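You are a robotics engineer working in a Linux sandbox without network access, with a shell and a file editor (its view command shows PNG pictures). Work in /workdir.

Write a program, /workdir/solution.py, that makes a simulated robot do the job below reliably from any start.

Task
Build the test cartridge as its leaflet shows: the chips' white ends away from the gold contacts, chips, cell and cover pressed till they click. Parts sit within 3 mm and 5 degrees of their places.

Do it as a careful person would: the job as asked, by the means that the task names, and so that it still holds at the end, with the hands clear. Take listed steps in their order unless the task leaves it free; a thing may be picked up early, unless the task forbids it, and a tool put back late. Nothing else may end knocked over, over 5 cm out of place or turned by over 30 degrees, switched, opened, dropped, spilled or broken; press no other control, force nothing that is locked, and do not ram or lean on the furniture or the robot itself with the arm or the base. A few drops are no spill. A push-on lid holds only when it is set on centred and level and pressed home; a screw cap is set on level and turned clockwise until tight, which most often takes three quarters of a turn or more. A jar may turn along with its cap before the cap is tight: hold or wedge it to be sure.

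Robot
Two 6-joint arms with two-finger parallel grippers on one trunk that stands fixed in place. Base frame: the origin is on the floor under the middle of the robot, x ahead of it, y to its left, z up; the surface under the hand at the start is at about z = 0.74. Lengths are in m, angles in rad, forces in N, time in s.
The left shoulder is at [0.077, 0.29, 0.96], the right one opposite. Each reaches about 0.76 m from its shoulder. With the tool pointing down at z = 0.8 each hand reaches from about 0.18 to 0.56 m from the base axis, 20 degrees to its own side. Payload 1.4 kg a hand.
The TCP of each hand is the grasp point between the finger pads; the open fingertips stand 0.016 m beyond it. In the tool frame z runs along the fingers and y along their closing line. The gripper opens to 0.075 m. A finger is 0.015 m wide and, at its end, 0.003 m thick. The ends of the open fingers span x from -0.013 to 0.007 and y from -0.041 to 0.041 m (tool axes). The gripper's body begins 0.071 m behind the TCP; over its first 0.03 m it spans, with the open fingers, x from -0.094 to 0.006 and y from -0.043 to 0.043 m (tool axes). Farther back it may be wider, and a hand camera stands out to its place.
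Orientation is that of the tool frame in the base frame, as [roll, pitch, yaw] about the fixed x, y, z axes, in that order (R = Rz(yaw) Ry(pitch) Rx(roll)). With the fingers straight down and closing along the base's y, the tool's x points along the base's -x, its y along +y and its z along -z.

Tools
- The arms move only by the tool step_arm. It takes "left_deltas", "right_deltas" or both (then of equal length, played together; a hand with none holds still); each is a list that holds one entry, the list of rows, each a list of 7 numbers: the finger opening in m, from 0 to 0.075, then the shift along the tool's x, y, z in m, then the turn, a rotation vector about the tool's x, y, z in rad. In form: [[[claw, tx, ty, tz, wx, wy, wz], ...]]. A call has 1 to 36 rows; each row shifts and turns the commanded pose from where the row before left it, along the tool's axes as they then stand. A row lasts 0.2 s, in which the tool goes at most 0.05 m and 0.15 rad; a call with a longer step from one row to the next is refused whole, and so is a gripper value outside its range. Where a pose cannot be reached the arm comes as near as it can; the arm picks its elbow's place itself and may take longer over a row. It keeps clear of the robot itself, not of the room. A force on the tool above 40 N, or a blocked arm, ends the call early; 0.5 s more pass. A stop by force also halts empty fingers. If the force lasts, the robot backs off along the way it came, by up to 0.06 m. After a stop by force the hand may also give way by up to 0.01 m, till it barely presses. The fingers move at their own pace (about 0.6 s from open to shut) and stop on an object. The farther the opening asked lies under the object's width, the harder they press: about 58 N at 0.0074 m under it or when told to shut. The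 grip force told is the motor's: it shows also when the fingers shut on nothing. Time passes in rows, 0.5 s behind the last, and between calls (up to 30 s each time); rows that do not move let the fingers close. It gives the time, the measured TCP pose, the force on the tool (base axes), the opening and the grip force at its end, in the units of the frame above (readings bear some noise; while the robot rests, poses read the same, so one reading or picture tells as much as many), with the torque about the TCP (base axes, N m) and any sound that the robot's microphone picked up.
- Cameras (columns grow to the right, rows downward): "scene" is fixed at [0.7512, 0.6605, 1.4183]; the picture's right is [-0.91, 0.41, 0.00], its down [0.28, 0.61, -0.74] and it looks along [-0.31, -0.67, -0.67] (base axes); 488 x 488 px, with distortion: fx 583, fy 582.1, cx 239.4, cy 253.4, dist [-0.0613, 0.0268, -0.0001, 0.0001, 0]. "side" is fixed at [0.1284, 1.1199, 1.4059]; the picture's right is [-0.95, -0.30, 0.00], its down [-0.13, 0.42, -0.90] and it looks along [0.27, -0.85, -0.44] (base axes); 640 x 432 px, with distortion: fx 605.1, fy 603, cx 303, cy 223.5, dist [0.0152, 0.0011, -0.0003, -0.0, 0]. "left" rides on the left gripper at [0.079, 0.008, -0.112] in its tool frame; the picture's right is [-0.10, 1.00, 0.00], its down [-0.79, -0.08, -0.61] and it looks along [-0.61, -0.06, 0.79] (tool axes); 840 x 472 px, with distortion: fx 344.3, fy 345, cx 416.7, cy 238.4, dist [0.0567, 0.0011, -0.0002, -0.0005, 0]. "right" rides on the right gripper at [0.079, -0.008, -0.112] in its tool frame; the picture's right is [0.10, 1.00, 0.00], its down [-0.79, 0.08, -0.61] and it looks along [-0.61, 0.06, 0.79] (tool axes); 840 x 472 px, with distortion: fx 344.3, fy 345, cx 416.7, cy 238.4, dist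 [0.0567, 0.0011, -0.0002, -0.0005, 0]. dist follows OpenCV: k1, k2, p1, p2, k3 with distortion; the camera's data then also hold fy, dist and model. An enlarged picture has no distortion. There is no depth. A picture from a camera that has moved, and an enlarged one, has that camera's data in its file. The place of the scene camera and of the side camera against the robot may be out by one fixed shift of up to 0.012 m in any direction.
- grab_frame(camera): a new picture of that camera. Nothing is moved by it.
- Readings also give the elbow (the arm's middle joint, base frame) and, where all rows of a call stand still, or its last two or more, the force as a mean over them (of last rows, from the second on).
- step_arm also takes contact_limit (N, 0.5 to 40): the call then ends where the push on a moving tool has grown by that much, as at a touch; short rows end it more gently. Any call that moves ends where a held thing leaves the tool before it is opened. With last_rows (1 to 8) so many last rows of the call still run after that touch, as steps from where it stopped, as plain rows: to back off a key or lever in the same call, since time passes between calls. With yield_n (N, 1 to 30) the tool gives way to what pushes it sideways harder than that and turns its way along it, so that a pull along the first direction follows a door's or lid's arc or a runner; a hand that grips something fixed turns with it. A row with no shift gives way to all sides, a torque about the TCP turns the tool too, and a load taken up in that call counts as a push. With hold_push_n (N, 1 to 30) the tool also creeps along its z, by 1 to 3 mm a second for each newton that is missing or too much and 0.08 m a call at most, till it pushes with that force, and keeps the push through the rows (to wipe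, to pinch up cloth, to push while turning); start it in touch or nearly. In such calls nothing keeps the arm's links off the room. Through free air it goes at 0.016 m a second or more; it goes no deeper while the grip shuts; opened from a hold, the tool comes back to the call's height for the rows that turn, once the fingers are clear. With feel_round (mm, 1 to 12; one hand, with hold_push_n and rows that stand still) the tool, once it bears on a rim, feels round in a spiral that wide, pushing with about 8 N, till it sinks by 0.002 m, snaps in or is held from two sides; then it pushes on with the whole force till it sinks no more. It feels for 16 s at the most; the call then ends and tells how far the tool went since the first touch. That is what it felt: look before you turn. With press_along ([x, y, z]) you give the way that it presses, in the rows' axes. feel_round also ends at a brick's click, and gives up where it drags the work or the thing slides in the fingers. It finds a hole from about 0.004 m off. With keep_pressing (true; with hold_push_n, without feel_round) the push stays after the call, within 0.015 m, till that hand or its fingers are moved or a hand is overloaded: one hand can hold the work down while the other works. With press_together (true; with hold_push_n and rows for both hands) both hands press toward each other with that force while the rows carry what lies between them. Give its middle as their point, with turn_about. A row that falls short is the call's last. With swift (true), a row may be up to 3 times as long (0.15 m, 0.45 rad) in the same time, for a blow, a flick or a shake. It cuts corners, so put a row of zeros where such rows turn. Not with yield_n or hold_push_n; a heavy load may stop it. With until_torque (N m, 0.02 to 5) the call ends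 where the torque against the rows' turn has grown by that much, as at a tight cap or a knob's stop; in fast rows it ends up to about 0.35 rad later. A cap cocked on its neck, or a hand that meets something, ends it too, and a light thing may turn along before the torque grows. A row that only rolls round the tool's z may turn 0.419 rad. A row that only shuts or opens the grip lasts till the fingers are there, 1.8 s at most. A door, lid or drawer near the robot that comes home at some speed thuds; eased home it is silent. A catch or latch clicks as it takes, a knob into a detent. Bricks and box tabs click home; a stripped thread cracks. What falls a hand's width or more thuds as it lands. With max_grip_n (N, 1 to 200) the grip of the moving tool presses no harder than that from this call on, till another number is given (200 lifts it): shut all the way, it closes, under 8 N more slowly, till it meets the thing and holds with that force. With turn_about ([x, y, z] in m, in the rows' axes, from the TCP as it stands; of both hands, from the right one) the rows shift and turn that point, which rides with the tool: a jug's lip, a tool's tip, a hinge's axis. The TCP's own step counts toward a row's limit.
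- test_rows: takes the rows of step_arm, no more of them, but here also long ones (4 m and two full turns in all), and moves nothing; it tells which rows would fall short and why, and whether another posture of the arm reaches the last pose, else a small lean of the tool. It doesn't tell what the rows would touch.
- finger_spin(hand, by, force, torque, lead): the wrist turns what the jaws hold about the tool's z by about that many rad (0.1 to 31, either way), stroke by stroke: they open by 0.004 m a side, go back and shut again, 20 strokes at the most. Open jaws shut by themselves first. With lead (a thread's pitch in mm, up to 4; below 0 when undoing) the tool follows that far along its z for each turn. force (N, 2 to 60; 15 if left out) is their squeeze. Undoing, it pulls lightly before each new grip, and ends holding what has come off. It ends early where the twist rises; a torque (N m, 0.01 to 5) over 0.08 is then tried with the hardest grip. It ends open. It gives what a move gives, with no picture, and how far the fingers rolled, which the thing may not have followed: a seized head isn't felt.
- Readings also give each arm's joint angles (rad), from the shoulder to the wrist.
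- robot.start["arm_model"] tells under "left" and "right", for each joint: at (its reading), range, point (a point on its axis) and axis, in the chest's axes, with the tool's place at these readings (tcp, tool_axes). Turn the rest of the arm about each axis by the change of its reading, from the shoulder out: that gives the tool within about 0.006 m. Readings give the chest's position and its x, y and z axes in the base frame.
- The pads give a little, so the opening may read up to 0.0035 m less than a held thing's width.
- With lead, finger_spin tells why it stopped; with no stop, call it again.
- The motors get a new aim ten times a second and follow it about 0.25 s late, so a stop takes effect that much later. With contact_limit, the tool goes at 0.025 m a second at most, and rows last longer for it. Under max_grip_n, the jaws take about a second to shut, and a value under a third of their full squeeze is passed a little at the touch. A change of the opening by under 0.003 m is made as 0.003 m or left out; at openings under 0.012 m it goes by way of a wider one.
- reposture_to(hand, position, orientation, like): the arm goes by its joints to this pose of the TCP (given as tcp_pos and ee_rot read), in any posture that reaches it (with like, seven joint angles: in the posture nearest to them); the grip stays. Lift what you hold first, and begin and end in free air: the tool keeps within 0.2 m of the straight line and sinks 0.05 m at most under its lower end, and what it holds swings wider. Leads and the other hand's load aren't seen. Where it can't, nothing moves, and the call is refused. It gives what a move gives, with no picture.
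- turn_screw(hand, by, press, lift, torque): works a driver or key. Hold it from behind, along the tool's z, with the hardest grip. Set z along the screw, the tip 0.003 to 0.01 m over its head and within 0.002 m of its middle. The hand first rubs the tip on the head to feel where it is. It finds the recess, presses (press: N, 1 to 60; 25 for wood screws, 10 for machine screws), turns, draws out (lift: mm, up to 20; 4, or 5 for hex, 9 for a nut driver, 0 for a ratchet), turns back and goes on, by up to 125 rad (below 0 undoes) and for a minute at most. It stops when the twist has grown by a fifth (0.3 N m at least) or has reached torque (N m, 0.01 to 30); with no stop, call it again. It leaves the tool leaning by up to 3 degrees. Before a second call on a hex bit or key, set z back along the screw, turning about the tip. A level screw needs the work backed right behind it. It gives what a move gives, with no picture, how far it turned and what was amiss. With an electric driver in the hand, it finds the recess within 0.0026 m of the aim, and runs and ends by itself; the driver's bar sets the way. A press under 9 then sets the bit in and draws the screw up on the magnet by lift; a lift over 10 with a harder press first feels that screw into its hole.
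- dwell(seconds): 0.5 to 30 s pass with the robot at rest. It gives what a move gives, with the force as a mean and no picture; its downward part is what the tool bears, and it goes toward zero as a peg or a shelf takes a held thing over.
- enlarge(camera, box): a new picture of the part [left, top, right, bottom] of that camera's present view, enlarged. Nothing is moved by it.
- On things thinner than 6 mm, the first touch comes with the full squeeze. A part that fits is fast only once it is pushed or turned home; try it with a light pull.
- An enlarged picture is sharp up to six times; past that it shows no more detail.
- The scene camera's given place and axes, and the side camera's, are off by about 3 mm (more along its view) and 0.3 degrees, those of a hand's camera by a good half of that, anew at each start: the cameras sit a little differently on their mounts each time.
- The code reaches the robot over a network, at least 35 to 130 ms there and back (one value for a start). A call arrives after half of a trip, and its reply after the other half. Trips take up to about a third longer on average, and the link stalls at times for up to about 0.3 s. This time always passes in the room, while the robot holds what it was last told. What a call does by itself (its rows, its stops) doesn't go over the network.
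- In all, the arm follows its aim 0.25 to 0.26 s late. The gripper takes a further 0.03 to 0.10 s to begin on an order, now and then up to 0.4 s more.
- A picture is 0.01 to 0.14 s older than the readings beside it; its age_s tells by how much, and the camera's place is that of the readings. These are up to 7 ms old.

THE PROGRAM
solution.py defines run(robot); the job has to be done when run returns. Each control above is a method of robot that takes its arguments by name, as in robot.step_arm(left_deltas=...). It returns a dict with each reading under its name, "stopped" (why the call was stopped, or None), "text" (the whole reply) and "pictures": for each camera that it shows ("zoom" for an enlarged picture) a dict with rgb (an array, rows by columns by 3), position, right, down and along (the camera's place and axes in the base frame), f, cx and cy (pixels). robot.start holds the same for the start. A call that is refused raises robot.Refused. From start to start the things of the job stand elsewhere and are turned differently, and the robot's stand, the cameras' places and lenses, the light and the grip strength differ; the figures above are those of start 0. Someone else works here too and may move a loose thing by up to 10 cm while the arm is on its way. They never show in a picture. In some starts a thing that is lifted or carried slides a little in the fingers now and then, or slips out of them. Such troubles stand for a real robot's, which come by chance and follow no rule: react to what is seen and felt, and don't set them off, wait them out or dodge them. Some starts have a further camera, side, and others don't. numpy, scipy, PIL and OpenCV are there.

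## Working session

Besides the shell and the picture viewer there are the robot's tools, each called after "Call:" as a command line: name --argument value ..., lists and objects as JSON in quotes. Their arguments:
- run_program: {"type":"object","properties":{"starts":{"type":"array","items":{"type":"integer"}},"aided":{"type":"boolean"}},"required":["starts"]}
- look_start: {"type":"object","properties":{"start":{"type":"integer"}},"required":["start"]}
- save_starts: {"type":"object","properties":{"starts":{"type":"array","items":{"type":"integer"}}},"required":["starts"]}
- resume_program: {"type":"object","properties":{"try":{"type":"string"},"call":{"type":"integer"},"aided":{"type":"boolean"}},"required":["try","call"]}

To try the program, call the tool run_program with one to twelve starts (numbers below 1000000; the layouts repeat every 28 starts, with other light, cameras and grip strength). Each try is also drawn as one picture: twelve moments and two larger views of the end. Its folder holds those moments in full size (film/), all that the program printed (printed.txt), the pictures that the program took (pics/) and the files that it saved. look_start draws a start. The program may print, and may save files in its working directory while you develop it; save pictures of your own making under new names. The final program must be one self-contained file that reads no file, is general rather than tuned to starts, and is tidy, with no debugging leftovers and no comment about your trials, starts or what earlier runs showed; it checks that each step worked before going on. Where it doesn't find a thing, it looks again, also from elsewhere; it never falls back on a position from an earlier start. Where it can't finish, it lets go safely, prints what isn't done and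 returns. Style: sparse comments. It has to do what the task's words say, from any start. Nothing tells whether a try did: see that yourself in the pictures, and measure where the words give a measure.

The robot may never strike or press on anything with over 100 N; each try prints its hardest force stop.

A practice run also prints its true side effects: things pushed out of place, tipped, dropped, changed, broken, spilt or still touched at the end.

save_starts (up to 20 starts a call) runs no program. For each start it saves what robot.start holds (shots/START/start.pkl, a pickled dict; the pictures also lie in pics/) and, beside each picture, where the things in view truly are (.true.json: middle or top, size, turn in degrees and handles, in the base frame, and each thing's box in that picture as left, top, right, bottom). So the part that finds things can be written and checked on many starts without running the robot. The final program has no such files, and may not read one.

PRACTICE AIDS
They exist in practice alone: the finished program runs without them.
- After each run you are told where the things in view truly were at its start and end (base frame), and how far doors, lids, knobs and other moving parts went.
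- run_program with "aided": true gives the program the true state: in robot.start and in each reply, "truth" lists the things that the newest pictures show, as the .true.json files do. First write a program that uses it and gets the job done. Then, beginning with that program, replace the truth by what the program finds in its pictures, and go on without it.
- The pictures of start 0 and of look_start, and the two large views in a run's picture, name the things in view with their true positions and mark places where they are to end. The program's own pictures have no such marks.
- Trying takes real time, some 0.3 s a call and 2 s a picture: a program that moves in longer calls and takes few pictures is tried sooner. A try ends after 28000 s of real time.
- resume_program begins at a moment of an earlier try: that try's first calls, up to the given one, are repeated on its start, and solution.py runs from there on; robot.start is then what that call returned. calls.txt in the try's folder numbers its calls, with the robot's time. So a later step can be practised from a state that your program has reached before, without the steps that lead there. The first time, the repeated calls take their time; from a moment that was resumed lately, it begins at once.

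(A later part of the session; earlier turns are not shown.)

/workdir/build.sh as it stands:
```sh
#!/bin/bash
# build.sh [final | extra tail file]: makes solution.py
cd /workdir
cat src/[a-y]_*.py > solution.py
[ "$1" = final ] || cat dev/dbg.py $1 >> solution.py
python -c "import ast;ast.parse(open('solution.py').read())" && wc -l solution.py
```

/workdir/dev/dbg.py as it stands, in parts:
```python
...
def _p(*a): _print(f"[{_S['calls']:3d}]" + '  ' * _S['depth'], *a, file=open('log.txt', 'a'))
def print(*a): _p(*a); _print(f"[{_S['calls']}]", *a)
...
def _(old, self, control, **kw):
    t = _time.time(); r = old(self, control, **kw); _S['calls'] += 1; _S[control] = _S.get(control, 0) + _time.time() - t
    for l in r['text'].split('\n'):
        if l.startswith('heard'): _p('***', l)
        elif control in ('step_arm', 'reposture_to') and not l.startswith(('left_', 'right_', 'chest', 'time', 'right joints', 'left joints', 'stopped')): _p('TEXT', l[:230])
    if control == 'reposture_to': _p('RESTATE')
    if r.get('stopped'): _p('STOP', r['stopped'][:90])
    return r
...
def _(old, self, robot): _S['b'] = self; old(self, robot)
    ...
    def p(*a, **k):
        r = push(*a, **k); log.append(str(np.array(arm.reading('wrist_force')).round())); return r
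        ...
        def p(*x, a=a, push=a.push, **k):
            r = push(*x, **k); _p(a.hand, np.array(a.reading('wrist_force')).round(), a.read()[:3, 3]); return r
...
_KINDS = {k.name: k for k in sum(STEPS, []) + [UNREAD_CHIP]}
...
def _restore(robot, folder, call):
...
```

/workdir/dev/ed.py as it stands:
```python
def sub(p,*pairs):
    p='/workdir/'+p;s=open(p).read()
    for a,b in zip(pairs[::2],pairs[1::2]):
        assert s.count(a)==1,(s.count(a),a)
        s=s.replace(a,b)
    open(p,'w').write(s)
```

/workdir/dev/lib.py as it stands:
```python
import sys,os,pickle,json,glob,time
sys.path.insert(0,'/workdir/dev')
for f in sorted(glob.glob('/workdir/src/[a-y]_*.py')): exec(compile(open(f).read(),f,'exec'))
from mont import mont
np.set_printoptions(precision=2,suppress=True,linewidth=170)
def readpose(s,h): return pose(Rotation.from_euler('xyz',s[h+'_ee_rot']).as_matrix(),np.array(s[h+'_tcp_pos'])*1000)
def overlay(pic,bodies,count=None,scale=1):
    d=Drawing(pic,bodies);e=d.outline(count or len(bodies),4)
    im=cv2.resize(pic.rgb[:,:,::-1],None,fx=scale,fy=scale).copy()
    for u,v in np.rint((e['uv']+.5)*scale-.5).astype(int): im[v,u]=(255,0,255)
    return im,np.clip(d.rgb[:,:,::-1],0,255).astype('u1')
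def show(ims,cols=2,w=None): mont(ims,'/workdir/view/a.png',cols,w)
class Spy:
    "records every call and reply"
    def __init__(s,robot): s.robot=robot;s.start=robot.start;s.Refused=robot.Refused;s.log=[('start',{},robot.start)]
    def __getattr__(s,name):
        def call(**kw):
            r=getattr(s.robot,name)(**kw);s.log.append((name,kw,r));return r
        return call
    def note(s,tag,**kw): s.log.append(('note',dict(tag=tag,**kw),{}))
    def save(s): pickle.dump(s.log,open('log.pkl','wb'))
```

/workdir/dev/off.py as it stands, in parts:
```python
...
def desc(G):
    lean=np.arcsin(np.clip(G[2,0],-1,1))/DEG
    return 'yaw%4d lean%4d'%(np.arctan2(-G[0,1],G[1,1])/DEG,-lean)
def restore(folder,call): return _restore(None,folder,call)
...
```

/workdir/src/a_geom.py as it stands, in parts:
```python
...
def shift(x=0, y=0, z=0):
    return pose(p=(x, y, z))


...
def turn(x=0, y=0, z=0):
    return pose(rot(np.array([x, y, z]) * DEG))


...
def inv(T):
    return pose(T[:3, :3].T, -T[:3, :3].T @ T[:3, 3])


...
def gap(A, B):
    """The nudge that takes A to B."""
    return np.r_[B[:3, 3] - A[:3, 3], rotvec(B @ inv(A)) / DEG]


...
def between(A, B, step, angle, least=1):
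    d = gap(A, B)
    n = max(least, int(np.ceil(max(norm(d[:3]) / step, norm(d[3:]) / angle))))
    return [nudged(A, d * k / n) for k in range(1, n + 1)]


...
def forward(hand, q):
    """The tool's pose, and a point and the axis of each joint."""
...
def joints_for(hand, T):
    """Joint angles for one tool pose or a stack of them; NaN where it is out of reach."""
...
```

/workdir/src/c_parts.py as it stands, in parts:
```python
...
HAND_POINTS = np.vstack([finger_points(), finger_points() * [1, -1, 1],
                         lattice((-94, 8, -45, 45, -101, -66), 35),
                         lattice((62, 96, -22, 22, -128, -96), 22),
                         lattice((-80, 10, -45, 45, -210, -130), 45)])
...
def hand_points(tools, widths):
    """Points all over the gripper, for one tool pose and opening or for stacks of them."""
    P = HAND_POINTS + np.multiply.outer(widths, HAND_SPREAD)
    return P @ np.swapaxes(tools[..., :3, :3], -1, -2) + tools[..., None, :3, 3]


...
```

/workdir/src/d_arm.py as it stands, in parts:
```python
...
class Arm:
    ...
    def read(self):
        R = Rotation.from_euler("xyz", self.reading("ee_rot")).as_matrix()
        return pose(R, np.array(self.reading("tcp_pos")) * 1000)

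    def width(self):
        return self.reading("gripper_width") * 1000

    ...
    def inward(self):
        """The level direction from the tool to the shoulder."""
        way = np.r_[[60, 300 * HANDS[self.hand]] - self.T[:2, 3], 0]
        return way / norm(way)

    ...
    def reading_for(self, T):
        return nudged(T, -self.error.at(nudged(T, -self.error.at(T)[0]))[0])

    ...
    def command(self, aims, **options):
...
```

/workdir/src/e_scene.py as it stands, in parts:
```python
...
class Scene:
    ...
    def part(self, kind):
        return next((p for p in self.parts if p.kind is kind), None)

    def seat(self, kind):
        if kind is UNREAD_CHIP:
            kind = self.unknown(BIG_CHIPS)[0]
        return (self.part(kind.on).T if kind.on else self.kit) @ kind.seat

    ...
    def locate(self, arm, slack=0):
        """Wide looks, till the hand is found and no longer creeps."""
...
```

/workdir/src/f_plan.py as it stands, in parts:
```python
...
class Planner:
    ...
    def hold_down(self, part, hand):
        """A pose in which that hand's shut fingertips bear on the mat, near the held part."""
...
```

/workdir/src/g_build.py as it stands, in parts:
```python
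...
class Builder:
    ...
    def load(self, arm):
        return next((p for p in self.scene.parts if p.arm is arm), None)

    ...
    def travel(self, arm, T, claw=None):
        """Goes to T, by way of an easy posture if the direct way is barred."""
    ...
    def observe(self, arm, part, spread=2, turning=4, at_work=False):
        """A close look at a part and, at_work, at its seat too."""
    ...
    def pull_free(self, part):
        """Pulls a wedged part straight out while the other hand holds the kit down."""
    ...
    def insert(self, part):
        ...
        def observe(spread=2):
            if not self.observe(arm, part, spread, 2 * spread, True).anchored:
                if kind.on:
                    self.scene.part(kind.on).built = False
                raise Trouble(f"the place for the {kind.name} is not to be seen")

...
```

Call:
run_program --starts '[18,19,21,22,23,24,25,26,27,6,11,0]'

```text
start 18: the program ran to its end; ended at 458 s after 346 calls; force stops 0; side effects: none; picture: runs/039_start18/film.png
truly, at the start (base frame, m): cartridge board middle [0.573, 0.155, 0.767], turned -90.0 degrees; program chip middle [0.409, 0.159, 0.745], turned 165.0 degrees; picture chip middle [0.396, -0.153, 0.745], turned -25.0 degrees; memory chip middle [0.544, 0.281, 0.745], turned -102.0 degrees; logic chip middle [0.48, -0.155, 0.763], turned -90.0 degrees; coin cell middle [0.48, -0.225, 0.763], turned -90.0 degrees; cartridge cover middle [0.6, 0.006, 0.761], turned 96.0 degrees; cartridge bottom shell middle [0.51, -0.03, 0.757], turned -90.0 degrees; cartridge kit board middle [0.525, -0.03, 0.751], turned -90.0 degrees
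truly, at the end (base frame, m): cartridge board middle [0.511, -0.03, 0.762], turned -90.0 degrees; program chip middle [0.515, 0.015, 0.765], turned -90.0 degrees; picture chip middle [0.515, -0.008, 0.765], turned -90.0 degrees; memory chip middle [0.515, -0.031, 0.766], turned -90.0 degrees; logic chip middle [0.515, -0.049, 0.765], turned -90.0 degrees; coin cell middle [0.517, -0.072, 0.765], turned -90.0 degrees; cartridge cover middle [0.51, -0.03, 0.764], turned -90.0 degrees
[308] Trouble: stopped in row 6 (right hand): the held thing left the tool; the commanded pose is now the measured one
[346] The cartridge is built.

start 19: the program ran to its end; ended at 451 s after 332 calls; force stops 0; side effects: none; picture: runs/039_start19/film.png
truly, at the start (base frame, m): cartridge board middle [0.523, 0.205, 0.767], turned -90.0 degrees; program chip middle [0.381, 0.046, 0.756], turned -30.0 degrees; picture chip middle [0.46, 0.186, 0.764], turned 93.0 degrees; memory chip middle [0.385, 0.24, 0.756], turned 25.0 degrees; logic chip middle [0.43, -0.105, 0.763], turned -90.0 degrees; coin cell middle [0.43, -0.175, 0.763], turned -90.0 degrees; cartridge cover middle [0.535, -0.174, 0.761], turned 149.0 degrees; cartridge bottom shell middle [0.46, 0.02, 0.757], turned -90.0 degrees; cartridge kit board middle [0.475, 0.02, 0.751], turned -90.0 degrees; cartridge leaflet middle [0.715, 0.02, 0.873], turned -90.0 degrees
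truly, at the end (base frame, m): cartridge board middle [0.46, 0.016, 0.762], turned -90.0 degrees; program chip middle [0.465, 0.061, 0.765], turned -90.0 degrees; picture chip middle [0.464, 0.038, 0.765], turned -90.0 degrees; memory chip middle [0.465, 0.015, 0.765], turned -90.0 degrees; logic chip middle [0.464, -0.003, 0.765], turned -90.0 degrees; coin cell middle [0.466, -0.026, 0.765], turned -90.0 degrees; cartridge cover middle [0.46, 0.017, 0.764], turned -90.0 degrees
[208] Trouble: the hand does not come to its place
[332] The cartridge is built.

start 21: the program ran to its end; ended at 362 s after 297 calls; force stops 0; side effects: none; picture: runs/039_start21/film.png
truly, at the start (base frame, m): cartridge board middle [0.523, 0.205, 0.767], turned -90.0 degrees; program chip middle [0.345, 0.176, 0.745], turned 153.0 degrees; picture chip middle [0.45, 0.18, 0.756], turned -80.0 degrees; memory chip middle [0.394, 0.076, 0.756], turned 103.0 degrees; logic chip middle [0.43, -0.105, 0.763], turned -90.0 degrees; coin cell middle [0.43, -0.175, 0.763], turned -90.0 degrees; cartridge cover middle [0.523, -0.165, 0.761], turned -90.0 degrees; cartridge bottom shell middle [0.46, 0.02, 0.757], turned -90.0 degrees; cartridge kit board middle [0.475, 0.02, 0.751], turned -90.0 degrees; cartridge leaflet middle [0.71, -0.037, 0.873], turned -96.0 degrees
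truly, at the end (base frame, m): cartridge board middle [0.46, 0.02, 0.762], turned -90.0 degrees; program chip middle [0.465, 0.065, 0.766], turned -90.0 degrees; picture chip middle [0.464, 0.042, 0.766], turned -90.0 degrees; memory chip middle [0.465, 0.019, 0.765], turned -90.0 degrees; logic chip middle [0.465, 0.0, 0.766], turned -90.0 degrees; coin cell middle [0.466, -0.022, 0.765], turned -91.0 degrees; cartridge cover middle [0.46, 0.02, 0.764], turned -90.0 degrees
[297] The cartridge is built.

start 22: the program ran to its end; ended at 632 s after 477 calls; force stops 0; side effects: none; picture: runs/039_start22/film.png
truly, at the start (base frame, m): cartridge board middle [0.573, 0.255, 0.767], turned -90.0 degrees; program chip middle [0.529, 0.379, 0.745], turned -86.0 degrees; picture chip middle [0.438, 0.075, 0.756], turned -73.0 degrees; memory chip middle [0.652, 0.279, 0.745], turned 131.0 degrees; logic chip middle [0.48, -0.055, 0.763], turned -90.0 degrees; coin cell middle [0.48, -0.125, 0.763], turned -90.0 degrees; cartridge cover middle [0.593, -0.127, 0.761], turned -113.0 degrees
truly, at the end (base frame, m): cartridge board middle [0.51, 0.07, 0.762], turned -90.0 degrees; program chip middle [0.514, 0.115, 0.765], turned -89.0 degrees; picture chip middle [0.514, 0.092, 0.766], turned -89.0 degrees; memory chip middle [0.515, 0.069, 0.765], turned -90.0 degrees; logic chip middle [0.515, 0.05, 0.765], turned -90.0 degrees; coin cell middle [0.516, 0.028, 0.765], turned -90.0 degrees; cartridge cover middle [0.51, 0.07, 0.764], turned -90.0 degrees; cartridge bottom shell middle [0.51, 0.07, 0.757], turned -90.0 degrees
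[48] Trouble: the board slipped out of the fingers
[197] Trouble: the hand does not come to its place
[477] The cartridge is built.

start 23: the program ran to its end; ended at 459 s after 363 calls; force stops 0; side effects: none; picture: runs/039_start23/film.png
truly, at the start (base frame, m): cartridge board middle [0.573, 0.105, 0.767], turned -90.0 degrees; program chip middle [0.398, -0.076, 0.745], turned -161.0 degrees; picture chip middle [0.427, 0.08, 0.756], turned 105.0 degrees; memory chip middle [0.44, -0.165, 0.756], turned 121.0 degrees; logic chip middle [0.48, -0.205, 0.763], turned -90.0 degrees; coin cell middle [0.48, -0.275, 0.763], turned -90.0 degrees; cartridge cover middle [0.578, -0.291, 0.761], turned 93.0 degrees; cartridge bottom shell middle [0.51, -0.08, 0.757], turned -90.0 degrees; cartridge kit board middle [0.525, -0.08, 0.751], turned -90.0 degrees
truly, at the end (base frame, m): cartridge board middle [0.511, -0.08, 0.762], turned -90.0 degrees; program chip middle [0.515, -0.035, 0.765], turned -90.0 degrees; picture chip middle [0.515, -0.058, 0.765], turned -90.0 degrees; memory chip middle [0.515, -0.081, 0.765], turned -90.0 degrees; logic chip middle [0.515, -0.099, 0.765], turned -90.0 degrees; coin cell middle [0.517, -0.122, 0.765], turned -90.0 degrees; cartridge cover middle [0.511, -0.08, 0.764], turned -90.0 degrees
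[363] The cartridge is built.

start 24: the program ran to its end; ended at 357 s after 306 calls; force stops 0; side effects: none; picture: runs/039_start24/film.png
truly, at the start (base frame, m): cartridge board middle [0.573, 0.105, 0.767], turned -90.0 degrees; program chip middle [0.44, -0.058, 0.756], turned -61.0 degrees; picture chip middle [0.396, 0.152, 0.745], turned -150.0 degrees; memory chip middle [0.417, -0.116, 0.752], turned -81.0 degrees; logic chip middle [0.48, -0.205, 0.763], turned -90.0 degrees; coin cell middle [0.48, -0.275, 0.763], turned -90.0 degrees; cartridge cover middle [0.6, -0.176, 0.761], turned -97.0 degrees; cartridge bottom shell middle [0.51, -0.08, 0.757], turned -90.0 degrees; cartridge kit board middle [0.525, -0.08, 0.751], turned -90.0 degrees
truly, at the end (base frame, m): cartridge board middle [0.511, -0.08, 0.762], turned -90.0 degrees; program chip middle [0.515, -0.035, 0.766], turned -90.0 degrees; picture chip middle [0.515, -0.058, 0.765], turned -90.0 degrees; memory chip middle [0.515, -0.081, 0.766], turned -90.0 degrees; coin cell middle [0.517, -0.122, 0.765], turned -90.0 degrees; cartridge cover middle [0.51, -0.08, 0.764], turned -90.0 degrees
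[306] The cartridge is built.

start 25: the program ran to its end; ended at 381 s after 316 calls; force stops 0; side effects: none; picture: runs/039_start25/film.png
truly, at the start (base frame, m): cartridge board middle [0.573, 0.205, 0.767], turned -90.0 degrees; program chip middle [0.437, 0.223, 0.756], turned 115.0 degrees; picture chip middle [0.5, 0.296, 0.756], turned -136.0 degrees; memory chip middle [0.437, 0.008, 0.756], turned 153.0 degrees; logic chip middle [0.48, -0.105, 0.763], turned -90.0 degrees; coin cell middle [0.48, -0.175, 0.763], turned -90.0 degrees; cartridge cover middle [0.581, -0.107, 0.761], turned 169.0 degrees
truly, at the end (base frame, m): cartridge board middle [0.51, 0.02, 0.762], turned -90.0 degrees; program chip middle [0.514, 0.065, 0.765], turned -90.0 degrees; picture chip middle [0.515, 0.042, 0.765], turned -90.0 degrees; memory chip middle [0.515, 0.019, 0.765], turned -90.0 degrees; logic chip middle [0.515, 0.001, 0.765], turned -90.0 degrees; coin cell middle [0.516, -0.022, 0.765], turned -90.0 degrees; cartridge cover middle [0.51, 0.02, 0.764], turned -90.0 degrees
[316] The cartridge is built.

start 26: the program ran to its end; ended at 394 s after 325 calls; force stops 0; side effects: none; picture: runs/039_start26/film.png
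truly, at the start (base frame, m): cartridge board middle [0.523, 0.205, 0.767], turned -90.0 degrees; program chip middle [0.386, 0.09, 0.756], turned -151.0 degrees; picture chip middle [0.609, 0.282, 0.745], turned 46.0 degrees; memory chip middle [0.465, 0.115, 0.756], turned 77.0 degrees; logic chip middle [0.43, -0.105, 0.763], turned -90.0 degrees; coin cell middle [0.43, -0.175, 0.763], turned -90.0 degrees; cartridge cover middle [0.525, -0.109, 0.761], turned -21.0 degrees
truly, at the end (base frame, m): cartridge board middle [0.46, 0.02, 0.762], turned -90.0 degrees; program chip middle [0.464, 0.065, 0.765], turned -90.0 degrees; picture chip middle [0.464, 0.042, 0.766], turned -89.0 degrees; memory chip middle [0.464, 0.019, 0.766], turned -90.0 degrees; logic chip middle [0.465, 0.001, 0.765], turned -90.0 degrees; coin cell middle [0.466, -0.022, 0.765], turned -90.0 degrees; cartridge cover middle [0.46, 0.02, 0.764], turned -90.0 degrees
[171] Trouble: the picture chip is not where it was
[325] The cartridge is built.

start 27: the program ran to its end; ended at 496 s after 410 calls; force stops 0; side effects: none; picture: runs/039_start27/film.png
truly, at the start (base frame, m): cartridge board middle [0.573, 0.205, 0.767], turned -90.0 degrees; program chip middle [0.42, 0.068, 0.754], turned -118.0 degrees; picture chip middle [0.439, -0.058, 0.756], turned 140.0 degrees; memory chip middle [0.45, 0.15, 0.756], turned -170.0 degrees; logic chip middle [0.48, -0.105, 0.763], turned -90.0 degrees; coin cell middle [0.48, -0.175, 0.763], turned -90.0 degrees; cartridge cover middle [0.587, -0.181, 0.761], turned 96.0 degrees
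truly, at the end (base frame, m): cartridge board middle [0.511, 0.02, 0.762], turned -90.0 degrees; program chip middle [0.515, 0.065, 0.765], turned -90.0 degrees; picture chip middle [0.515, 0.042, 0.765], turned -90.0 degrees; memory chip middle [0.515, 0.019, 0.765], turned -90.0 degrees; logic chip middle [0.515, 0.0, 0.765], turned -90.0 degrees; coin cell middle [0.517, -0.022, 0.765], turned -90.0 degrees; cartridge cover middle [0.511, 0.02, 0.764], turned -90.0 degrees
[410] The cartridge is built.

start 6: the program ran to its end; ended at 277 s after 243 calls; force stops 0; side effects: none; picture: runs/039_start6/film.png
truly, at the start (base frame, m): cartridge board middle [0.573, 0.205, 0.767], turned -90.0 degrees; program chip middle [0.503, 0.313, 0.745], turned -101.0 degrees; picture chip middle [0.407, -0.121, 0.745], turned -19.0 degrees; memory chip middle [0.437, 0.088, 0.756], turned -33.0 degrees; logic chip middle [0.48, -0.105, 0.763], turned -90.0 degrees; coin cell middle [0.48, -0.175, 0.763], turned -90.0 degrees; cartridge cover middle [0.579, -0.192, 0.761], turned -134.0 degrees; cartridge bottom shell middle [0.51, 0.02, 0.757], turned -90.0 degrees; cartridge kit board middle [0.525, 0.02, 0.751], turned -90.0 degrees
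truly, at the end (base frame, m): cartridge board middle [0.51, 0.02, 0.762], turned -90.0 degrees; program chip middle [0.515, 0.065, 0.765], turned -90.0 degrees; picture chip middle [0.515, 0.042, 0.765], turned -90.0 degrees; memory chip middle [0.515, 0.019, 0.765], turned -90.0 degrees; logic chip middle [0.515, 0.0, 0.765], turned -90.0 degrees; coin cell middle [0.516, -0.022, 0.765], turned -91.0 degrees; cartridge cover middle [0.51, 0.02, 0.764], turned -90.0 degrees
[243] The cartridge is built.

start 11: the program ran to its end; ended at 416 s after 340 calls; force stops 0; side effects: none; picture: runs/039_start11/film.png
truly, at the start (base frame, m): cartridge board middle [0.573, 0.255, 0.767], turned -90.0 degrees; program chip middle [0.439, 0.107, 0.756], turned -124.0 degrees; picture chip middle [0.549, 0.384, 0.745], turned 159.0 degrees; memory chip middle [0.448, 0.314, 0.756], turned -27.0 degrees; logic chip middle [0.48, -0.055, 0.763], turned -90.0 degrees; coin cell middle [0.48, -0.125, 0.763], turned -90.0 degrees; cartridge cover middle [0.582, -0.145, 0.761], turned 32.0 degrees
truly, at the end (base frame, m): cartridge board middle [0.511, 0.07, 0.762], turned -90.0 degrees; program chip middle [0.515, 0.115, 0.766], turned -90.0 degrees; picture chip middle [0.515, 0.092, 0.766], turned -90.0 degrees; memory chip middle [0.515, 0.069, 0.765], turned -90.0 degrees; logic chip middle [0.515, 0.05, 0.765], turned -90.0 degrees; coin cell middle [0.517, 0.028, 0.765], turned -90.0 degrees; cartridge cover middle [0.51, 0.07, 0.764], turned -90.0 degrees; cartridge bottom shell middle [0.51, 0.07, 0.757], turned -90.0 degrees
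[32] Trouble: the board slipped out of the fingers
[278] Trouble: stopped in row 7 (right hand): the held thing left the tool; the commanded pose is now the measured one
[340] The cartridge is built.

start 0: the program ran to its end; ended at 502 s after 372 calls; force stops 0; side effects: none; picture: runs/039_start0/film.png
truly, at the start (base frame, m): cartridge board middle [0.573, 0.205, 0.767], turned -90.0 degrees; program chip middle [0.508, 0.334, 0.745], turned 136.0 degrees; picture chip middle [0.398, -0.062, 0.745], turned -159.0 degrees; memory chip middle [0.401, 0.173, 0.745], turned 10.0 degrees; logic chip middle [0.48, -0.105, 0.763], turned -90.0 degrees; coin cell middle [0.48, -0.175, 0.763], turned -90.0 degrees; cartridge cover middle [0.591, -0.155, 0.761], turned -45.0 degrees; cartridge bottom shell middle [0.51, 0.02, 0.757], turned -90.0 degrees; cartridge kit board middle [0.525, 0.02, 0.751], turned -90.0 degrees
truly, at the end (base frame, m): cartridge board middle [0.51, 0.02, 0.762], turned -90.0 degrees; program chip middle [0.514, 0.065, 0.765], turned -90.0 degrees; picture chip middle [0.515, 0.042, 0.765], turned -90.0 degrees; memory chip middle [0.515, 0.019, 0.765], turned -90.0 degrees; logic chip middle [0.515, 0.0, 0.765], turned -90.0 degrees; coin cell middle [0.516, -0.022, 0.765], turned -90.0 degrees; cartridge cover middle [0.51, 0.02, 0.764], turned -90.0 degrees
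[94] Trouble: the chip's label cannot be read
[372] The cartridge is built.
```

```bash
cd /workdir; for r in runs/034_start* runs/039_start*; do echo "$r $(grep -A4 'PICK board' $r/log.txt | grep -E 'close|gripped' | head -2 | cut -c8-80 | tr '\n' ' ') $(grep -E -m1 'INSERT board' $r/log.txt | cut -c20-70)"; done; grep -B8 -A3 'board slipped' runs/039_start22/log.txt runs/039_start11/log.txt -h | cut -c1-170
```

```text
runs/034_start10  close left w 40.0 [572.3 208.6 783.2] yaw -82 tilt 145  gripped 37.2 [-0.   0.5 -1.   0.3 -0.3  0.2]  [565.9 199.  777.1] yaw 7 tilt 0 t=42 real=77
runs/034_start12  close left w 40.0 [569.8 254.2 782.7] yaw 98 tilt 150  close left w 38.0 [565.9 208.6 781.9] yaw 96 tilt 164  [565.9 246.7 777.3] yaw 8 tilt 0 t=75 real=137
runs/034_start13  close left w 41.75 [569.3 255.4 783.1] yaw 105 tilt 155  gripped 37.6 [-0.3  0.6 -1.  -0.1  0.2 -0. ]  [565.7 248.9 776.6] yaw 16 tilt 3 t=42 real=78
runs/034_start14  close left w 40.0 [590.5 208.9 783.5] yaw -82 tilt 150  gripped 37.4 [-0.1  0.1 -1.2  0.3  0.3  0. ]  [586.4 201.9 778.3] yaw 8 tilt 2 t=39 real=79
runs/034_start15  close left w 40.0 [569.3 199.6 782.6] yaw 98 tilt 145  gripped 37.5 [ 0.6  0.  -0.7 -0.   0.1  0.1]  [564.7 196.2 777.1] yaw 8 tilt 0 t=65 real=113
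runs/034_start16  close left w 38.0 [546.  208.4 783. ] yaw -90 tilt 170  gripped 37.4 [-0.1 -2.1  0.3 -0.1 -0.2 -0.2]  [542.6 207.4 777.3] yaw -0 tilt 1 t=90 real=161
runs/039_start0  close left w 40.0 [587.4 208.1 783.3] yaw -82 tilt 150  gripped 37.2 [-0.4  0.7 -1.2 -0.  -0.1 -0.1]  [582.6 200.2 777.5] yaw 8 tilt 1 t=45 real=95
runs/039_start11  close left w 40.0 [574.7 260.3 782.8] yaw 98 tilt 150  close left w 38.0 [564.5 188.5 780. ] yaw 95 tilt 160  [569.3 253.  777.1] yaw 8 tilt 1 t=37 real=86
runs/039_start18  close left w 40.0 [583.7 159.3 782.8] yaw -82 tilt 140  gripped 37.2 [ 0.1 -0.3  0.4 -0.   0.2  0.1]  [578.3 147.6 775.7] yaw 10 tilt 1 t=42 real=93
runs/039_start19  close left w 38.0 [537.1 200.9 783.2] yaw -90 tilt 165  gripped 37.5 [-0.4 -0.1 -1.6 -0.  -0.2  0.1]  [532.4 199.  777.9] yaw -0 tilt 0 t=125 real=251
runs/039_start21  close left w 38.0 [533.8 204.5 782.9] yaw -90 tilt 170  gripped 37.4 [ 0.3 -0.1 -1.5 -0.  -0.1  0. ]  [528.7 204.6 778.6] yaw 0 tilt 1 t=59 real=124
runs/039_start22  close left w 40.0 [559.1 255.1 782.6] yaw 98 tilt 150  gripped 37.7 [-0.5 -0.2 -0.3 -0.4  0.3  0.1]  [553.2 247.3 763.4] yaw 6 tilt 1 t=83 real=183
runs/039_start23  close left w 40.0 [581.5 113.9 782.5] yaw 98 tilt 155  gripped 37.6 [-0.2 -0.1 -0.8 -0.2 -0.2  0. ]  [350.8 102.4 753.7] yaw -15 tilt 0 t=74 real=147
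runs/039_start24  close left w 40.0 [582.7 110.5 782.8] yaw 98 tilt 150  close right w 38.0 [355.   60.7 760.3] yaw 75 tilt 165  [350.   65.4 756.3] yaw -15 tilt 0 t=77 real=158
runs/039_start25  close left w 40.0 [587.7 197.6 782.3] yaw 98 tilt 145  gripped 37.6 [-1.3  1.2 -0.8  0.1 -0.3  0.1]  [580.5 191.4 777.7] yaw 7 tilt 0 t=42 real=96
runs/039_start26  close left w 38.0 [525.1 216.2 783.2] yaw -90 tilt 165  gripped 37.4 [ 0.5 -0.8 -0.1 -0.1  0.1  0. ]  [519.2 216.1 775.3] yaw 0 tilt 1 t=69 real=148
runs/039_start27  close left w 40.0 [567.  207.9 783.5] yaw -82 tilt 150  gripped 37.1 [-0.6  0.  -1.1  0.2 -0.3 -0.2]  [561.8 201.2 776.4] yaw 7 tilt 0 t=35 real=83
runs/039_start6  close left w 40.0 [576.4 211.  783. ] yaw -82 tilt 150  gripped 37.4 [ 0.1  0.3 -1.7  0.2 -0.2 -0.3]  [571.9 203.4 775.4] yaw 7 tilt 0 t=38 real=86
[ 33] PICK board [556.4 253.7 763.4] yaw -0 tilt 0 t=64 real=154
[ 35]   look left wide [ 0.8 -7.9 -2.3  1.2  0.5  0.5] 0.90 242
[ 38]   close left w 40.0 [559.1 255.1 782.6] yaw 98 tilt 150
[ 42]   home 2 [1.  1.2 1.4] [-0.9  0.3  0.2 -0.2  0.1  0.2] look 0.91
[ 45]   gripped 37.7 [-0.5 -0.2 -0.3 -0.4  0.3  0.1]
[ 47]   find board True [ -0.8  -5.  -13.3  -0.3   0.5  -1.7] 0.71 1351
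[ 47] INSERT board [553.2 247.3 763.4] yaw 6 tilt 1 t=83 real=183
[ 48]   STOP stopped in row 1 (left hand): the held thing left the tool; the commanded pose is now the 
[ 48] Trouble: the board slipped out of the fingers
[ 48] RECOVER t=85 real=184
[ 52]   RESTATE
[ 53] kit [505.2  68.  751. ] yaw 0 tilt 0 0.0
--
[ 17] PICK board [572.1 259.  763.1] yaw -0 tilt 0 t=12 real=53
[ 19]   look left wide [  3.3 -11.4   6.2   2.2   3.6   1.2] 0.86 223
[ 22]   close left w 40.0 [574.7 260.3 782.8] yaw 98 tilt 150
[ 26]   home 2 [1.4 2.  1.6] [ 0.6  0.9  0.  -0.4  0.2 -0. ] look 0.86
[ 28]   find board True [-0.2 -0.6  0.2  0.   0.1 -0.1] 0.62 1424
[ 29]   gripped 37.6 [ 0.7  0.7 -0.1 -0.5 -0.   0. ]
[ 31] INSERT board [569.3 253.  777.1] yaw 8 tilt 1 t=37 real=86
[ 32]   STOP stopped in row 8 (left hand): the held thing left the tool; the commanded pose is now the 
[ 32] Trouble: the board slipped out of the fingers
[ 32] RECOVER t=40 real=89
[ 36]   RESTATE
[ 37] kit [521.9  73.5 751. ] yaw -0 tilt 0 -0.1
```

```bash
cd /workdir; grep -h -B12 -A3 'does not come' runs/039_start19/log.txt runs/039_start22/log.txt | cut -c1-330; echo; grep -h -B10 -A12 'cannot be read' runs/039_start0/log.txt | cut -c1-200; grep -A9 'INSERT logic' runs/039_start24/log.txt | cut -c1-170
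```

```text
[172]     left [  3.  -1. -11.] [464.2 176.9 780.4]
[173]     left [  2.   1. -10.] [464.2 176.9 780.6]
[174]     left [  3.  -1. -10.] [464.2 176.9 780.7]
[175]     left [  3.  -1. -10.] [464.2 176.9 780.9]
[176]     left [  4.  -0. -10.] [464.2 176.9 781. ]
[177]     left [ 4. -0. -9.] [464.2 177.  781.2]
[180]     kit [485.6  15.7 751. ] yaw 0 tilt 0 0.1
[181] INSERT picture chip [468.5 180.2 759.8] yaw -177 tilt 12 t=268 real=548
[186]   look left zoom [ 0.7 -0.4  4.3  0.  -0.6 -0. ] 0.84 1046
[188]   find picture chip True [ 0.1  2.   1.1 12.2 -0.4 -0.1] 0.87 279
[192]   look left zoom [ 0.3  4.5  1.2 -0.3  0.   0.4] 0.72 1003
[208]   home 12 [-7.2 32.6  2.2] [-2.5 20.3 -0.1] [-1.9 17.9  0.4] [ 2.9 -8.1 -2.1] [ 3.  -8.1 -2.1] [ 3.1 -8.2 -2.1] [ 3.  -8.1 -1.8] [ 3.  -8.1 -1.9] [ 3.3 -8.  -1.7] [ 3.  -8.1 -1.7] [  1.6 -15.5   2.1] [ -2.2 -11.6   2.1  -3.1   0.3  -1. ] look 0.74
[208] Trouble: the hand does not come to its place
[208] RECOVER t=302 real=658
[210]   SET_ASIDE picture chip [473.4  24.8 784.2] yaw -1 tilt 3 t=305 real=663
[212]     STOP stopped in row 6 (left hand): the force on the tool changed by as much as was asked; the c
--
[136]   close right w 36.5 [376.8 -73.6 857.3] yaw 86 tilt 106
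[138]   find program chip True [-0.4  4.6 -1.1  0.1 -0.1 -0.5] 0.92 342
[140]   home 2 [-1.  -8.   1.5] [-0.5  0.7  0.5 -0.3  0.2 -0.2] look 0.81
[143]   gripped 35.9 [ 0.5 -0.  -0.6 -0.2  0.1  0. ]
[148] LAY_DOWN program chip [376.9 -49.3 859.1] yaw -57 tilt 106 t=212 real=419
[157] PICK program chip [361.1 -36.8 740.9] yaw 15 tilt 0 t=226 real=443
[161]   close left w 36.5 [360.5 -35.1 763.4] yaw -75 tilt 165
[165]   home 2 [2.3 2.5 2.6] [ 0.1  0.3 -0.7  0.1 -0.1 -0.2] look 0.92
[168]   gripped 35.5 [-0.  -0.2 -0.4  0.  -0.1 -0.2]
[170] INSERT program chip [359.9 -38.6 754.8] yaw 15 tilt 0 t=247 real=469
[191]   find program chip True [ 0.1  1.5 -2.1 11.7 -0.6  0.4] 0.92 346
[197]   home 12 [0.4 2.3 2. ] [-0.7 -1.6  0.2] [ 1.1 -0.7  0.8] [-0.9 -0.1 -0.8] [ 1.2 -0.1 -0.9] [-0.2 -0.6  1.3] [ 0.3 -1.5  1.4] [ 0.5 -1.7  2.1] [ 0.8 -0.2  0.8] [ 0.6  3.  -1. ] [ 1.2  1.8 -1. ] [1.2 0.4 0.2 1.2 0.1 0.4] look 0.82
[197] Trouble: the hand does not come to its place
[197] RECOVER t=275 real=532
[199]   SET_ASIDE program chip [497.1 112.5 783.8] yaw 0 tilt 1 t=277 real=535
[201]     STOP stopped in row 14 (left hand): the force on the tool changed by as much as was asked; the 

[ 73]   bear True [-4.  3.  6.] [ 4. -1. 11.] [ 3. -1. 12.] grip 45 [524.2  66.6 787.2] yaw 90 tilt 176
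[ 76] misfit [0.4 0.5 0.2] [ 0.3 -0.1  0.5 -0.1 -0.2  0.2]
[ 76] PICK big chip [412.6 173.6 750.2] yaw 100 tilt 180 t=97 real=201
[ 79]   close left w 15.8 [412.5 173.4 755.4] yaw -80 tilt 174
[ 81]   home 1  [ 0.5  0.1  0.6 -0.4 -0.4 -0.2] look 0.93
[ 84]   gripped 15.1 [ 0.2 -0.7 -0.  -0.5 -0.3 -0.2]
[ 86] HAND_OVER big chip [412.4 172.8 764.4] yaw 101 tilt 179 t=114 real=225
[ 91]   look right wide [0. 0. 0. 0. 0. 0.] 0.54 17
[ 93]   look again right wide [0. 0. 0. 0. 0. 0.] 0.53 24
[ 94]   read False big chip -> big chip [0. 0. 0. 0. 0. 0.]
[ 94] Trouble: the chip's label cannot be read
[ 94] RECOVER t=130 real=251
[ 98]   SET_ASIDE big chip [369.3  27.7 870.5] yaw 150 tilt 109 t=139 real=261
[100]     STOP stopped in row 16 (left hand): the force on the tool changed by as much as was asked; the 
[103] kit [536.   20.7 751. ] yaw -0 tilt 0 -0.1
[105] RESTATE
[105] search left [308.   20.4 902.7] yaw -0 tilt 175
[107] FOUND big chip [355.5  22.6 750.1] yaw -105 tilt 180
[107] identify picture chip [354.1  22.9 740. ] True (1.4s)
[107] PICK big chip [355.5  22.6 750.1] yaw -105 tilt 180 t=158 real=289
[110]   close left w 36.5 [354.9  23.  756.6] yaw -15 tilt 175
[114]   home 2 [ 1.9  2.3 -0.1] [-0.1 -0.6  1.7  0.1 -0.1  0. ] look 0.93
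[117]   gripped 35.6 [ 0.6 -0.6 -0.4 -0.1 -0.3  0.1]
[212] INSERT logic chip [ 484.7 -201.2  771.3] yaw 0 tilt 1 t=261 real=508
[219]   home 2 [-1.   0.2  3.3] [ 0.4 -0.  -0.3 -0.5  0.3 -0. ] look 0.82
[221]   misfit [0.4 4.9 0.7] [ 0.3 -0.1  4.9 -0.6 -0.2 -0.1]
[223]   *** heard: snap
[224]   bear True [2. 2. 7.] [ 4.  1. 11.] grip 44 [520.2 -97.8 787. ] yaw 90 tilt 166
[227]   find logic chip True [-0.5  0.1 -2.5  0.7  0.7 -1.7] 0.60 118
[227] misfit [1.  0.2 0.8] [ 0.4  0.3  0.2  0.5  0.7 -1.8]
[227] PICK coin cell [ 486.3 -270.8  761.2] yaw -0 tilt 1 t=275 real=547
[230]   close right w 24.6 [ 485.  -272.8  779.4] yaw 90 tilt 160
[234]   home 2 [0.1 0.7 3.3] [-0.2 -0.6 -0.2 -0.2 -0.  -0.2] look 0.86
```

```bash
cd /workdir; awk -F'[][]' '$2>=140 && $2<=250' runs/039_start19/log.txt | cut -c1-190; rm -f view/a.png; R=runs/039_start19; ls $R/o1[5-9]*.jpg $R/o20*.jpg
```

```text
[140]   *** heard: snap
[141]   bear True [-2.  1.  6.] [ 3. -1. 13.] [ 3. -2. 16.] grip 41 [474.9  16.1 786.4] yaw -90 tilt 165
[144] misfit [0.4 0.3 0.2] [ 0.3  0.1  0.3 -0.  -0.2  0.3]
[144] PICK picture chip [471.4 181.7 758.3] yaw -177 tilt 1 t=216 real=449
[147]   find picture chip True [-2.2 -0.2 -2.2 -0.2 12.5  0.1] 0.83 207
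[147]   close left w 36.5 [473.8 180.1 777.9] yaw 93 tilt 164
[151]   home 2 [1.2 2.  1. ] [-0.1 -0.3  0.9  0.2 -0.1  0. ] look 0.95
[154]   gripped 35.4 [ 0.  -1.3 -1.  -0.  -0.1  0.3]
[154]   PULL_FREE picture chip [467.7 179.9 755.7] yaw -177 tilt 12 t=231 real=468
[156]     look right wide [ 3.4 -2.6 -1.6 -1.  -0.7 -0.1] 0.85 1384
[160]     right [2. 2. 2.] [385.7  37.6 770.9]
[161]     right [3. 2. 6.] [385.7  37.2 770.4]
[162]     right [ 2.  2. 10.] [385.3  37.  769.7]
[163]     right [ 2.  1. 14.] [384.9  37.  769.2]
[164]     right [ 2. -0. 18.] [384.5  37.1 768.7]
[165]     right [ 1. -0. 21.] [384.4  36.9 768.3]
[166]     right [ 1. -3. 25.] [383.9  36.  767.3]
[167]     right [ 1. -3. 28.] [382.3  34.8 765.9]
[169]     left [ 1.  1. -4.] [463.7 176.8 778.3]
[170]     left [-0. -0. -9.] [464.1 177.2 779.3]
[171]     left [  3.  -0. -11.] [464.2 176.9 780.2]
[172]     left [  3.  -1. -11.] [464.2 176.9 780.4]
[173]     left [  2.   1. -10.] [464.2 176.9 780.6]
[174]     left [  3.  -1. -10.] [464.2 176.9 780.7]
[175]     left [  3.  -1. -10.] [464.2 176.9 780.9]
[176]     left [  4.  -0. -10.] [464.2 176.9 781. ]
[177]     left [ 4. -0. -9.] [464.2 177.  781.2]
[180]     kit [485.6  15.7 751. ] yaw 0 tilt 0 0.1
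[181] INSERT picture chip [468.5 180.2 759.8] yaw -177 tilt 12 t=268 real=548
[186]   look left zoom [ 0.7 -0.4  4.3  0.  -0.6 -0. ] 0.84 1046
[188]   find picture chip True [ 0.1  2.   1.1 12.2 -0.4 -0.1] 0.87 279
[192]   look left zoom [ 0.3  4.5  1.2 -0.3  0.   0.4] 0.72 1003
[208]   home 12 [-7.2 32.6  2.2] [-2.5 20.3 -0.1] [-1.9 17.9  0.4] [ 2.9 -8.1 -2.1] [ 3.  -8.1 -2.1] [ 3.1 -8.2 -2.1] [ 3.  -8.1 -1.8] [ 3.  -8.1 -1.9] [ 3.3 -8.  -1.7] [ 3.  -8.1 -1.7] [  1
[208] Trouble: the hand does not come to its place
[208] RECOVER t=302 real=658
[210]   SET_ASIDE picture chip [473.4  24.8 784.2] yaw -1 tilt 3 t=305 real=663
[212]     STOP stopped in row 6 (left hand): the force on the tool changed by as much as was asked; the c
[215] kit [484.   12.8 751. ] yaw 0 tilt 0 0.1
[217] RESTATE
[217] search left [366.   19.9 903.2] yaw -0 tilt 175
[219] find picture chip False [-0.5 -1.2  3.   0.2  0.  -0.4] 0.14 18
[220] find picture chip False [ 1.4  0.7  0.3  0.1 -0.6 -0.3] 0.48 138
[221] FOUND picture chip [413.5  22.5 751.5] yaw 90 tilt 1
[221] identify picture chip [414.6  22.  751. ] True (1.2s)
[221] PICK picture chip [413.5  22.5 751.5] yaw 90 tilt 1 t=318 real=689
[224]   close left w 36.5 [412.2  23.3 772.6] yaw -0 tilt 169
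[228]   home 2 [0.8 2.8 1.8] [ 0.6 -0.6 -0.1 -0.1 -0.1 -0.1] look 0.84
[231]   gripped 35.4 [ 0.5 -0.3 -1.2 -0.1 -0.1 -0.1]
[233] INSERT picture chip [413.1  20.7 765.1] yaw 90 tilt 1 t=332 real=709
[242]   home 3 [ 0.5  1.8 -0.1] [-0.8 -0.2 -0.6] [-0.2 -0.2 -0.6  0.2 -0.2 -0.1] look 0.89
[244]   misfit [0.5 4.3 0.6] [-0.5  0.   4.3  0.5 -0.4 -0.1]
[247]   *** heard: snap
[248]   bear True [-0. -1.  6.] [-0. -0. 12.] [-4.  3. 14.] grip 40 [474.   38.1 785.2] yaw -90 tilt 170
runs/039_start19/o151_9.jpg
runs/039_start19/o154_0.jpg
runs/039_start19/o156_1.jpg
runs/039_start19/o186_2.jpg
runs/039_start19/o188_3.jpg
runs/039_start19/o192_4.jpg
runs/039_start19/o208_5.jpg
```

```bash
cd /workdir; grep -rl "out of reach" runs/*/ --include=* 2>/dev/null | head -5; python - <<'E'
import pickle,glob,re,collections
seen=collections.Counter()
for f in glob.glob('/workdir/runs/03[4-9]*/s[0-9]*.pkl'):
    t=pickle.load(open(f,'rb'))['readings'].get('text','')
    for l in t.split('\n'):
        k=re.sub(r'[-\d.]+','#',l)[:150]
        seen[k]+=1
for k,v in seen.most_common(): print(v,k)
E
grep -h TEXT runs/039*/log.txt | head
```

```text
runs/020_start0/solution.py
runs/020_start4/solution.py
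runs/021_start0/solution.py
runs/022_start1/solution.py
runs/022_start11/solution.py
456 # times; it has an f, cx and cy of its own
20 time_s: #
20 left_tcp_pos: [#, #, #]
20 left_ee_rot: [#, #, #]
20 left_wrist_force: [#, #, #]
20 left_ft_torque: [#, #, #]
20 left_gripper_width: #
20 left_grip_force: #
20 left_joint angles: [#, #, #, #, #, #, #]
20 left_elbow: [#, #, #]
20 right_tcp_pos: [#, #, #]
20 right_ee_rot: [#, #, #]
20 right_wrist_force: [#, #, #]
20 right_ft_torque: [#, #, #]
20 right_gripper_width: #
20 right_grip_force: #
20 right_joint angles: [#, #, #, #, #, #, #]
20 right_elbow: [#, #, #]
20 chest position: [#, #, #]
20 chest axes: [[#, #, #], [#, #, #], [#, #, #]]
17 left joints allow a turn about the tool's z of: [#, #]
5 stopped in row # (left hand): the held thing left the tool; the commanded pose is now the measured one
3 right joints allow a turn about the tool's z of: [#, #]
3 stopped in row # (right hand): the held thing left the tool; the commanded pose is now the measured one
2 left_mean force: [#, #, #]
2 right_mean force: [#, #, #]
1 taken
```

```bash
cd /workdir; python - <<'E'
import sys; sys.path.insert(0,'dev')
from ed import sub
sub('dev/dbg.py',"""not l.startswith(('left_', 'right_', 'chest', 'time', 'right joints', 'left joints', 'stopped')): _p('TEXT', l[:230])""",
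"""not re.match(r'((left|right)_(tcp_pos|ee_rot|wrist_force|ft_torque|gripper_width|grip_force|joint angles|elbow|mean force)|chest \\w+|time_s|\\w+ joints allow a turn.*): [-\\[\\]\\d., e]*$', l): _p('TEXT', l[:330])""")
E
cat > /tmp/tail.py <<'E'
def run(robot):
    b = _restore(robot, '039_start19', 154); sc = b.scene
    b.pull_free(sc.part(_KINDS['picture chip']))
E
./build.sh /tmp/tail.py
```

```text
2264 solution.py
```

Call:
resume_program --try "039_start19" --call 154

```text
start 19: the program ran to its end; ended at 270 s after 28 calls; force stops 0; side effects: tc picture is still touched; picture: runs/040_start19/film.png
truly, at the start (base frame, m): cartridge board middle [0.523, 0.205, 0.767], turned -90.0 degrees; program chip middle [0.381, 0.046, 0.756], turned -30.0 degrees; picture chip middle [0.46, 0.186, 0.764], turned 93.0 degrees; memory chip middle [0.385, 0.24, 0.756], turned 25.0 degrees; logic chip middle [0.43, -0.105, 0.763], turned -90.0 degrees; coin cell middle [0.43, -0.175, 0.763], turned -90.0 degrees; cartridge cover middle [0.535, -0.174, 0.761], turned 149.0 degrees; cartridge bottom shell middle [0.46, 0.02, 0.757], turned -90.0 degrees; cartridge kit board middle [0.475, 0.02, 0.751], turned -90.0 degrees; cartridge leaflet middle [0.715, 0.02, 0.873], turned -90.0 degrees
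truly, at the end (base frame, m): cartridge board middle [0.46, 0.02, 0.762], turned -90.0 degrees; program chip middle [0.464, 0.065, 0.765], turned -90.0 degrees; picture chip middle [0.461, 0.185, 0.777], turned 95.0 degrees; memory chip middle [0.464, 0.019, 0.765], turned -90.0 degrees; logic chip middle [0.43, -0.105, 0.763], turned -90.0 degrees; coin cell middle [0.43, -0.175, 0.763], turned -90.0 degrees; cartridge cover middle [0.535, -0.174, 0.761], turned 149.0 degrees; cartridge kit board middle [0.475, 0.02, 0.751], turned -90.0 degrees; cartridge bottom shell middle [0.46, 0.02, 0.757], turned -90.0 degrees; cartridge leaflet middle [0.715, 0.02, 0.873], turned -90.0 degrees
```

```bash
cd /workdir; cut -c1-400 runs/040_start19/log.txt
```

```text
[154] PULL_FREE picture chip [467.7 179.9 755.7] yaw -177 tilt 12 t=231 real=222
[156]   look right wide [ 3.5 -2.7 -1.5 -1.  -0.6 -0.1] 0.86 1377
[160]   right [3. 2. 4.] [385.8  37.7 770.8]
[161]   right [3. 2. 7.] [385.8  37.  770.2]
[162]   right [3. 1. 9.] [385.7  36.7 769.9]
[163]   right [ 1.  0. 14.] [384.6  37.3 769.4]
[164]   right [-0. -1. 17.] [384.6  36.7 768.7]
[165]   right [-0. -1. 22.] [384.3  36.6 768.3]
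[166]   right [ 1. -2. 24.] [384.   36.  767.7]
[167]   right [ 0. -3. 27.] [382.7  35.  766.1]
[168]   right [ 1. -3. 29.] [382.2  34.5 764.9]
[170]   left [-5.  2. -5.] [464.  177.5 778.4]
[171]   left [ 3. -0. -8.] [464.1 177.4 779.4]
[172]   left [  9.  -2. -16.] [464.6 176.8 781. ]
[173]   left [  3.  -1. -15.] [464.7 176.7 782.5]
[174]   left [  0.   0. -17.] [465.1 177.2 786.3]
[175]   left [ -2.   1. -15.] [465.  178.2 788.7]
[176]   left [ 2.  0. -3.] [464.  177.1 796.2]
[177]   TEXT right hand out of reach, approached as far as the arm can: row 1 (row 1: the arm would meet the other arm; short by 0.014 m and 0.0 rad)
[178]   TEXT right hand out of reach, approached as far as the arm can: row 1 (row 1: the arm would meet the other arm; short by 0.012 m and 0.0 rad)
[181]   RESTATE
[182]   kit [485.7  15.9 751. ] yaw 0 tilt 0 0.1
```

```bash
cd /workdir; cat > /tmp/t.py <<'E'
import sys; sys.path.insert(0,'/workdir/dev')
from off import *
out=sys.stdout.write
for f,c,n in (('039_start19',154,'picture chip'),('037_start14',105,'memory chip')):
    b=restore(f,c); sc=b.scene; p=sc.part(_KINDS[n]) if '_KINDS' in globals() else [q for q in sc.parts if q.kind.name==n][0]
    T=b.plan.hold_down(p,'right'); a=p.arm
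    out(f"{desc(T)} {T[:3,3]} {desc(a.T)} {a.T[:3,3]}\n")
    for dz in (0,10,30):
        A=hand_points(shift(z=dz)@a.T,a.width());B=hand_points(T,0);d,i=cKDTree(A).query(B);k=d.argmin()
        out(f"{dz} {d.min():.0f} {HAND_POINTS[i[k]]} {HAND_POINTS[k]}\n")
    for h,X in (('left',a.T),('right',T)): out(f"{forward(h,joints_for(h,X))[1][2:].round()}\n")
E
cd /tmp; python t.py; cd /workdir; cat > /tmp/tail.py <<'E'
def run(robot):
    b = _restore(robot, '039_start22', 170); sc = b.scene
    part = sc.part(_KINDS['program chip']); arm = part.arm; kind = part.kind; up = np.array([0, 0, 1.0])
    above = shift(z=kind.hover + 3) @ sc.seat(kind)
    b.travel(arm, shift(z=16) @ above @ inv(part.held)); sc.locate(arm); b.observe(arm, part, 3, 6, True)
    aim0 = shift(z=0.8) @ arm.reading_for(above @ inv(part.T) @ arm.T)
    rng = np.random.default_rng(0)
    for name, detour, n, m in (('A', 4, 1, 1), ('B', 4, 3, 3), ('C', 8, 4, 3), ('D', 4, 1, 4), ('E', 2, 2, 2)):
        res = []
        for k in range(9):
            d = rng.uniform(-1, 1, 3); aim = shift(*d) @ aim0
            aside = detour * (np.cross(arm.inward(), [0, 0, 1]) + [0, 0, 0.75]); start = shift(z=7) @ aim
            arm.command([shift(z=7) @ arm.aim, shift(*aside) @ start] + between(shift(*aside) @ start, start, 99, 9, n) + [start] + between(start, aim, 99, 9, m))
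            b.observe(arm, part, 2, 4, True)
            res.append(np.r_[gap(above, part.T)[:3] - d, gap(aim, arm.read())[:3]])
        res = np.array(res); _p(name, 'mean', res.mean(0), 'std x10', 10 * res.std(0)); _p(res[:, :2].T)
E
./build.sh /tmp/tail.py
```

```text
yaw -59 lean   0 [395.42  30.06 766.5 ] yaw  92 lean  10 [472.47 177.24 776.45]
0 44 [  96.   22. -112.] [ -26.   45. -101.]
10 43 [ 96.  22. -96.] [   8.   45. -101.]
30 45 [ 96.  22. -96.] [  10.   45. -130.]
[[ 295.  243. 1103.]
 [ 526.  188. 1016.]
 [ 508.  192.  944.]
 [ 508.  192.  944.]]
[[ 241. -152. 1115.]
 [ 417.   -8. 1007.]
 [ 417.   -8.  933.]
 [ 417.   -8.  933.]]
yaw   0 lean   9 [466.94  -8.66 767.35] yaw   2 lean  24 [464.11 129.08 777.03]
0 47 [ -35.  -45. -210.] [  10.   45. -210.]
10 48 [ -80.  -45. -170.] [ -35.   45. -210.]
30 47 [ -35.  -45. -170.] [  10.   45. -210.]
[[ 228.  223. 1166.]
 [ 412.  139. 1016.]
 [ 436.  127.  947.]
 [ 436.  127.  947.]]
[[ 272. -154. 1075.]
 [ 473.  -15. 1012.]
 [ 481.   -9.  939.]
 [ 481.   -9.  939.]]
2277 solution.py
```

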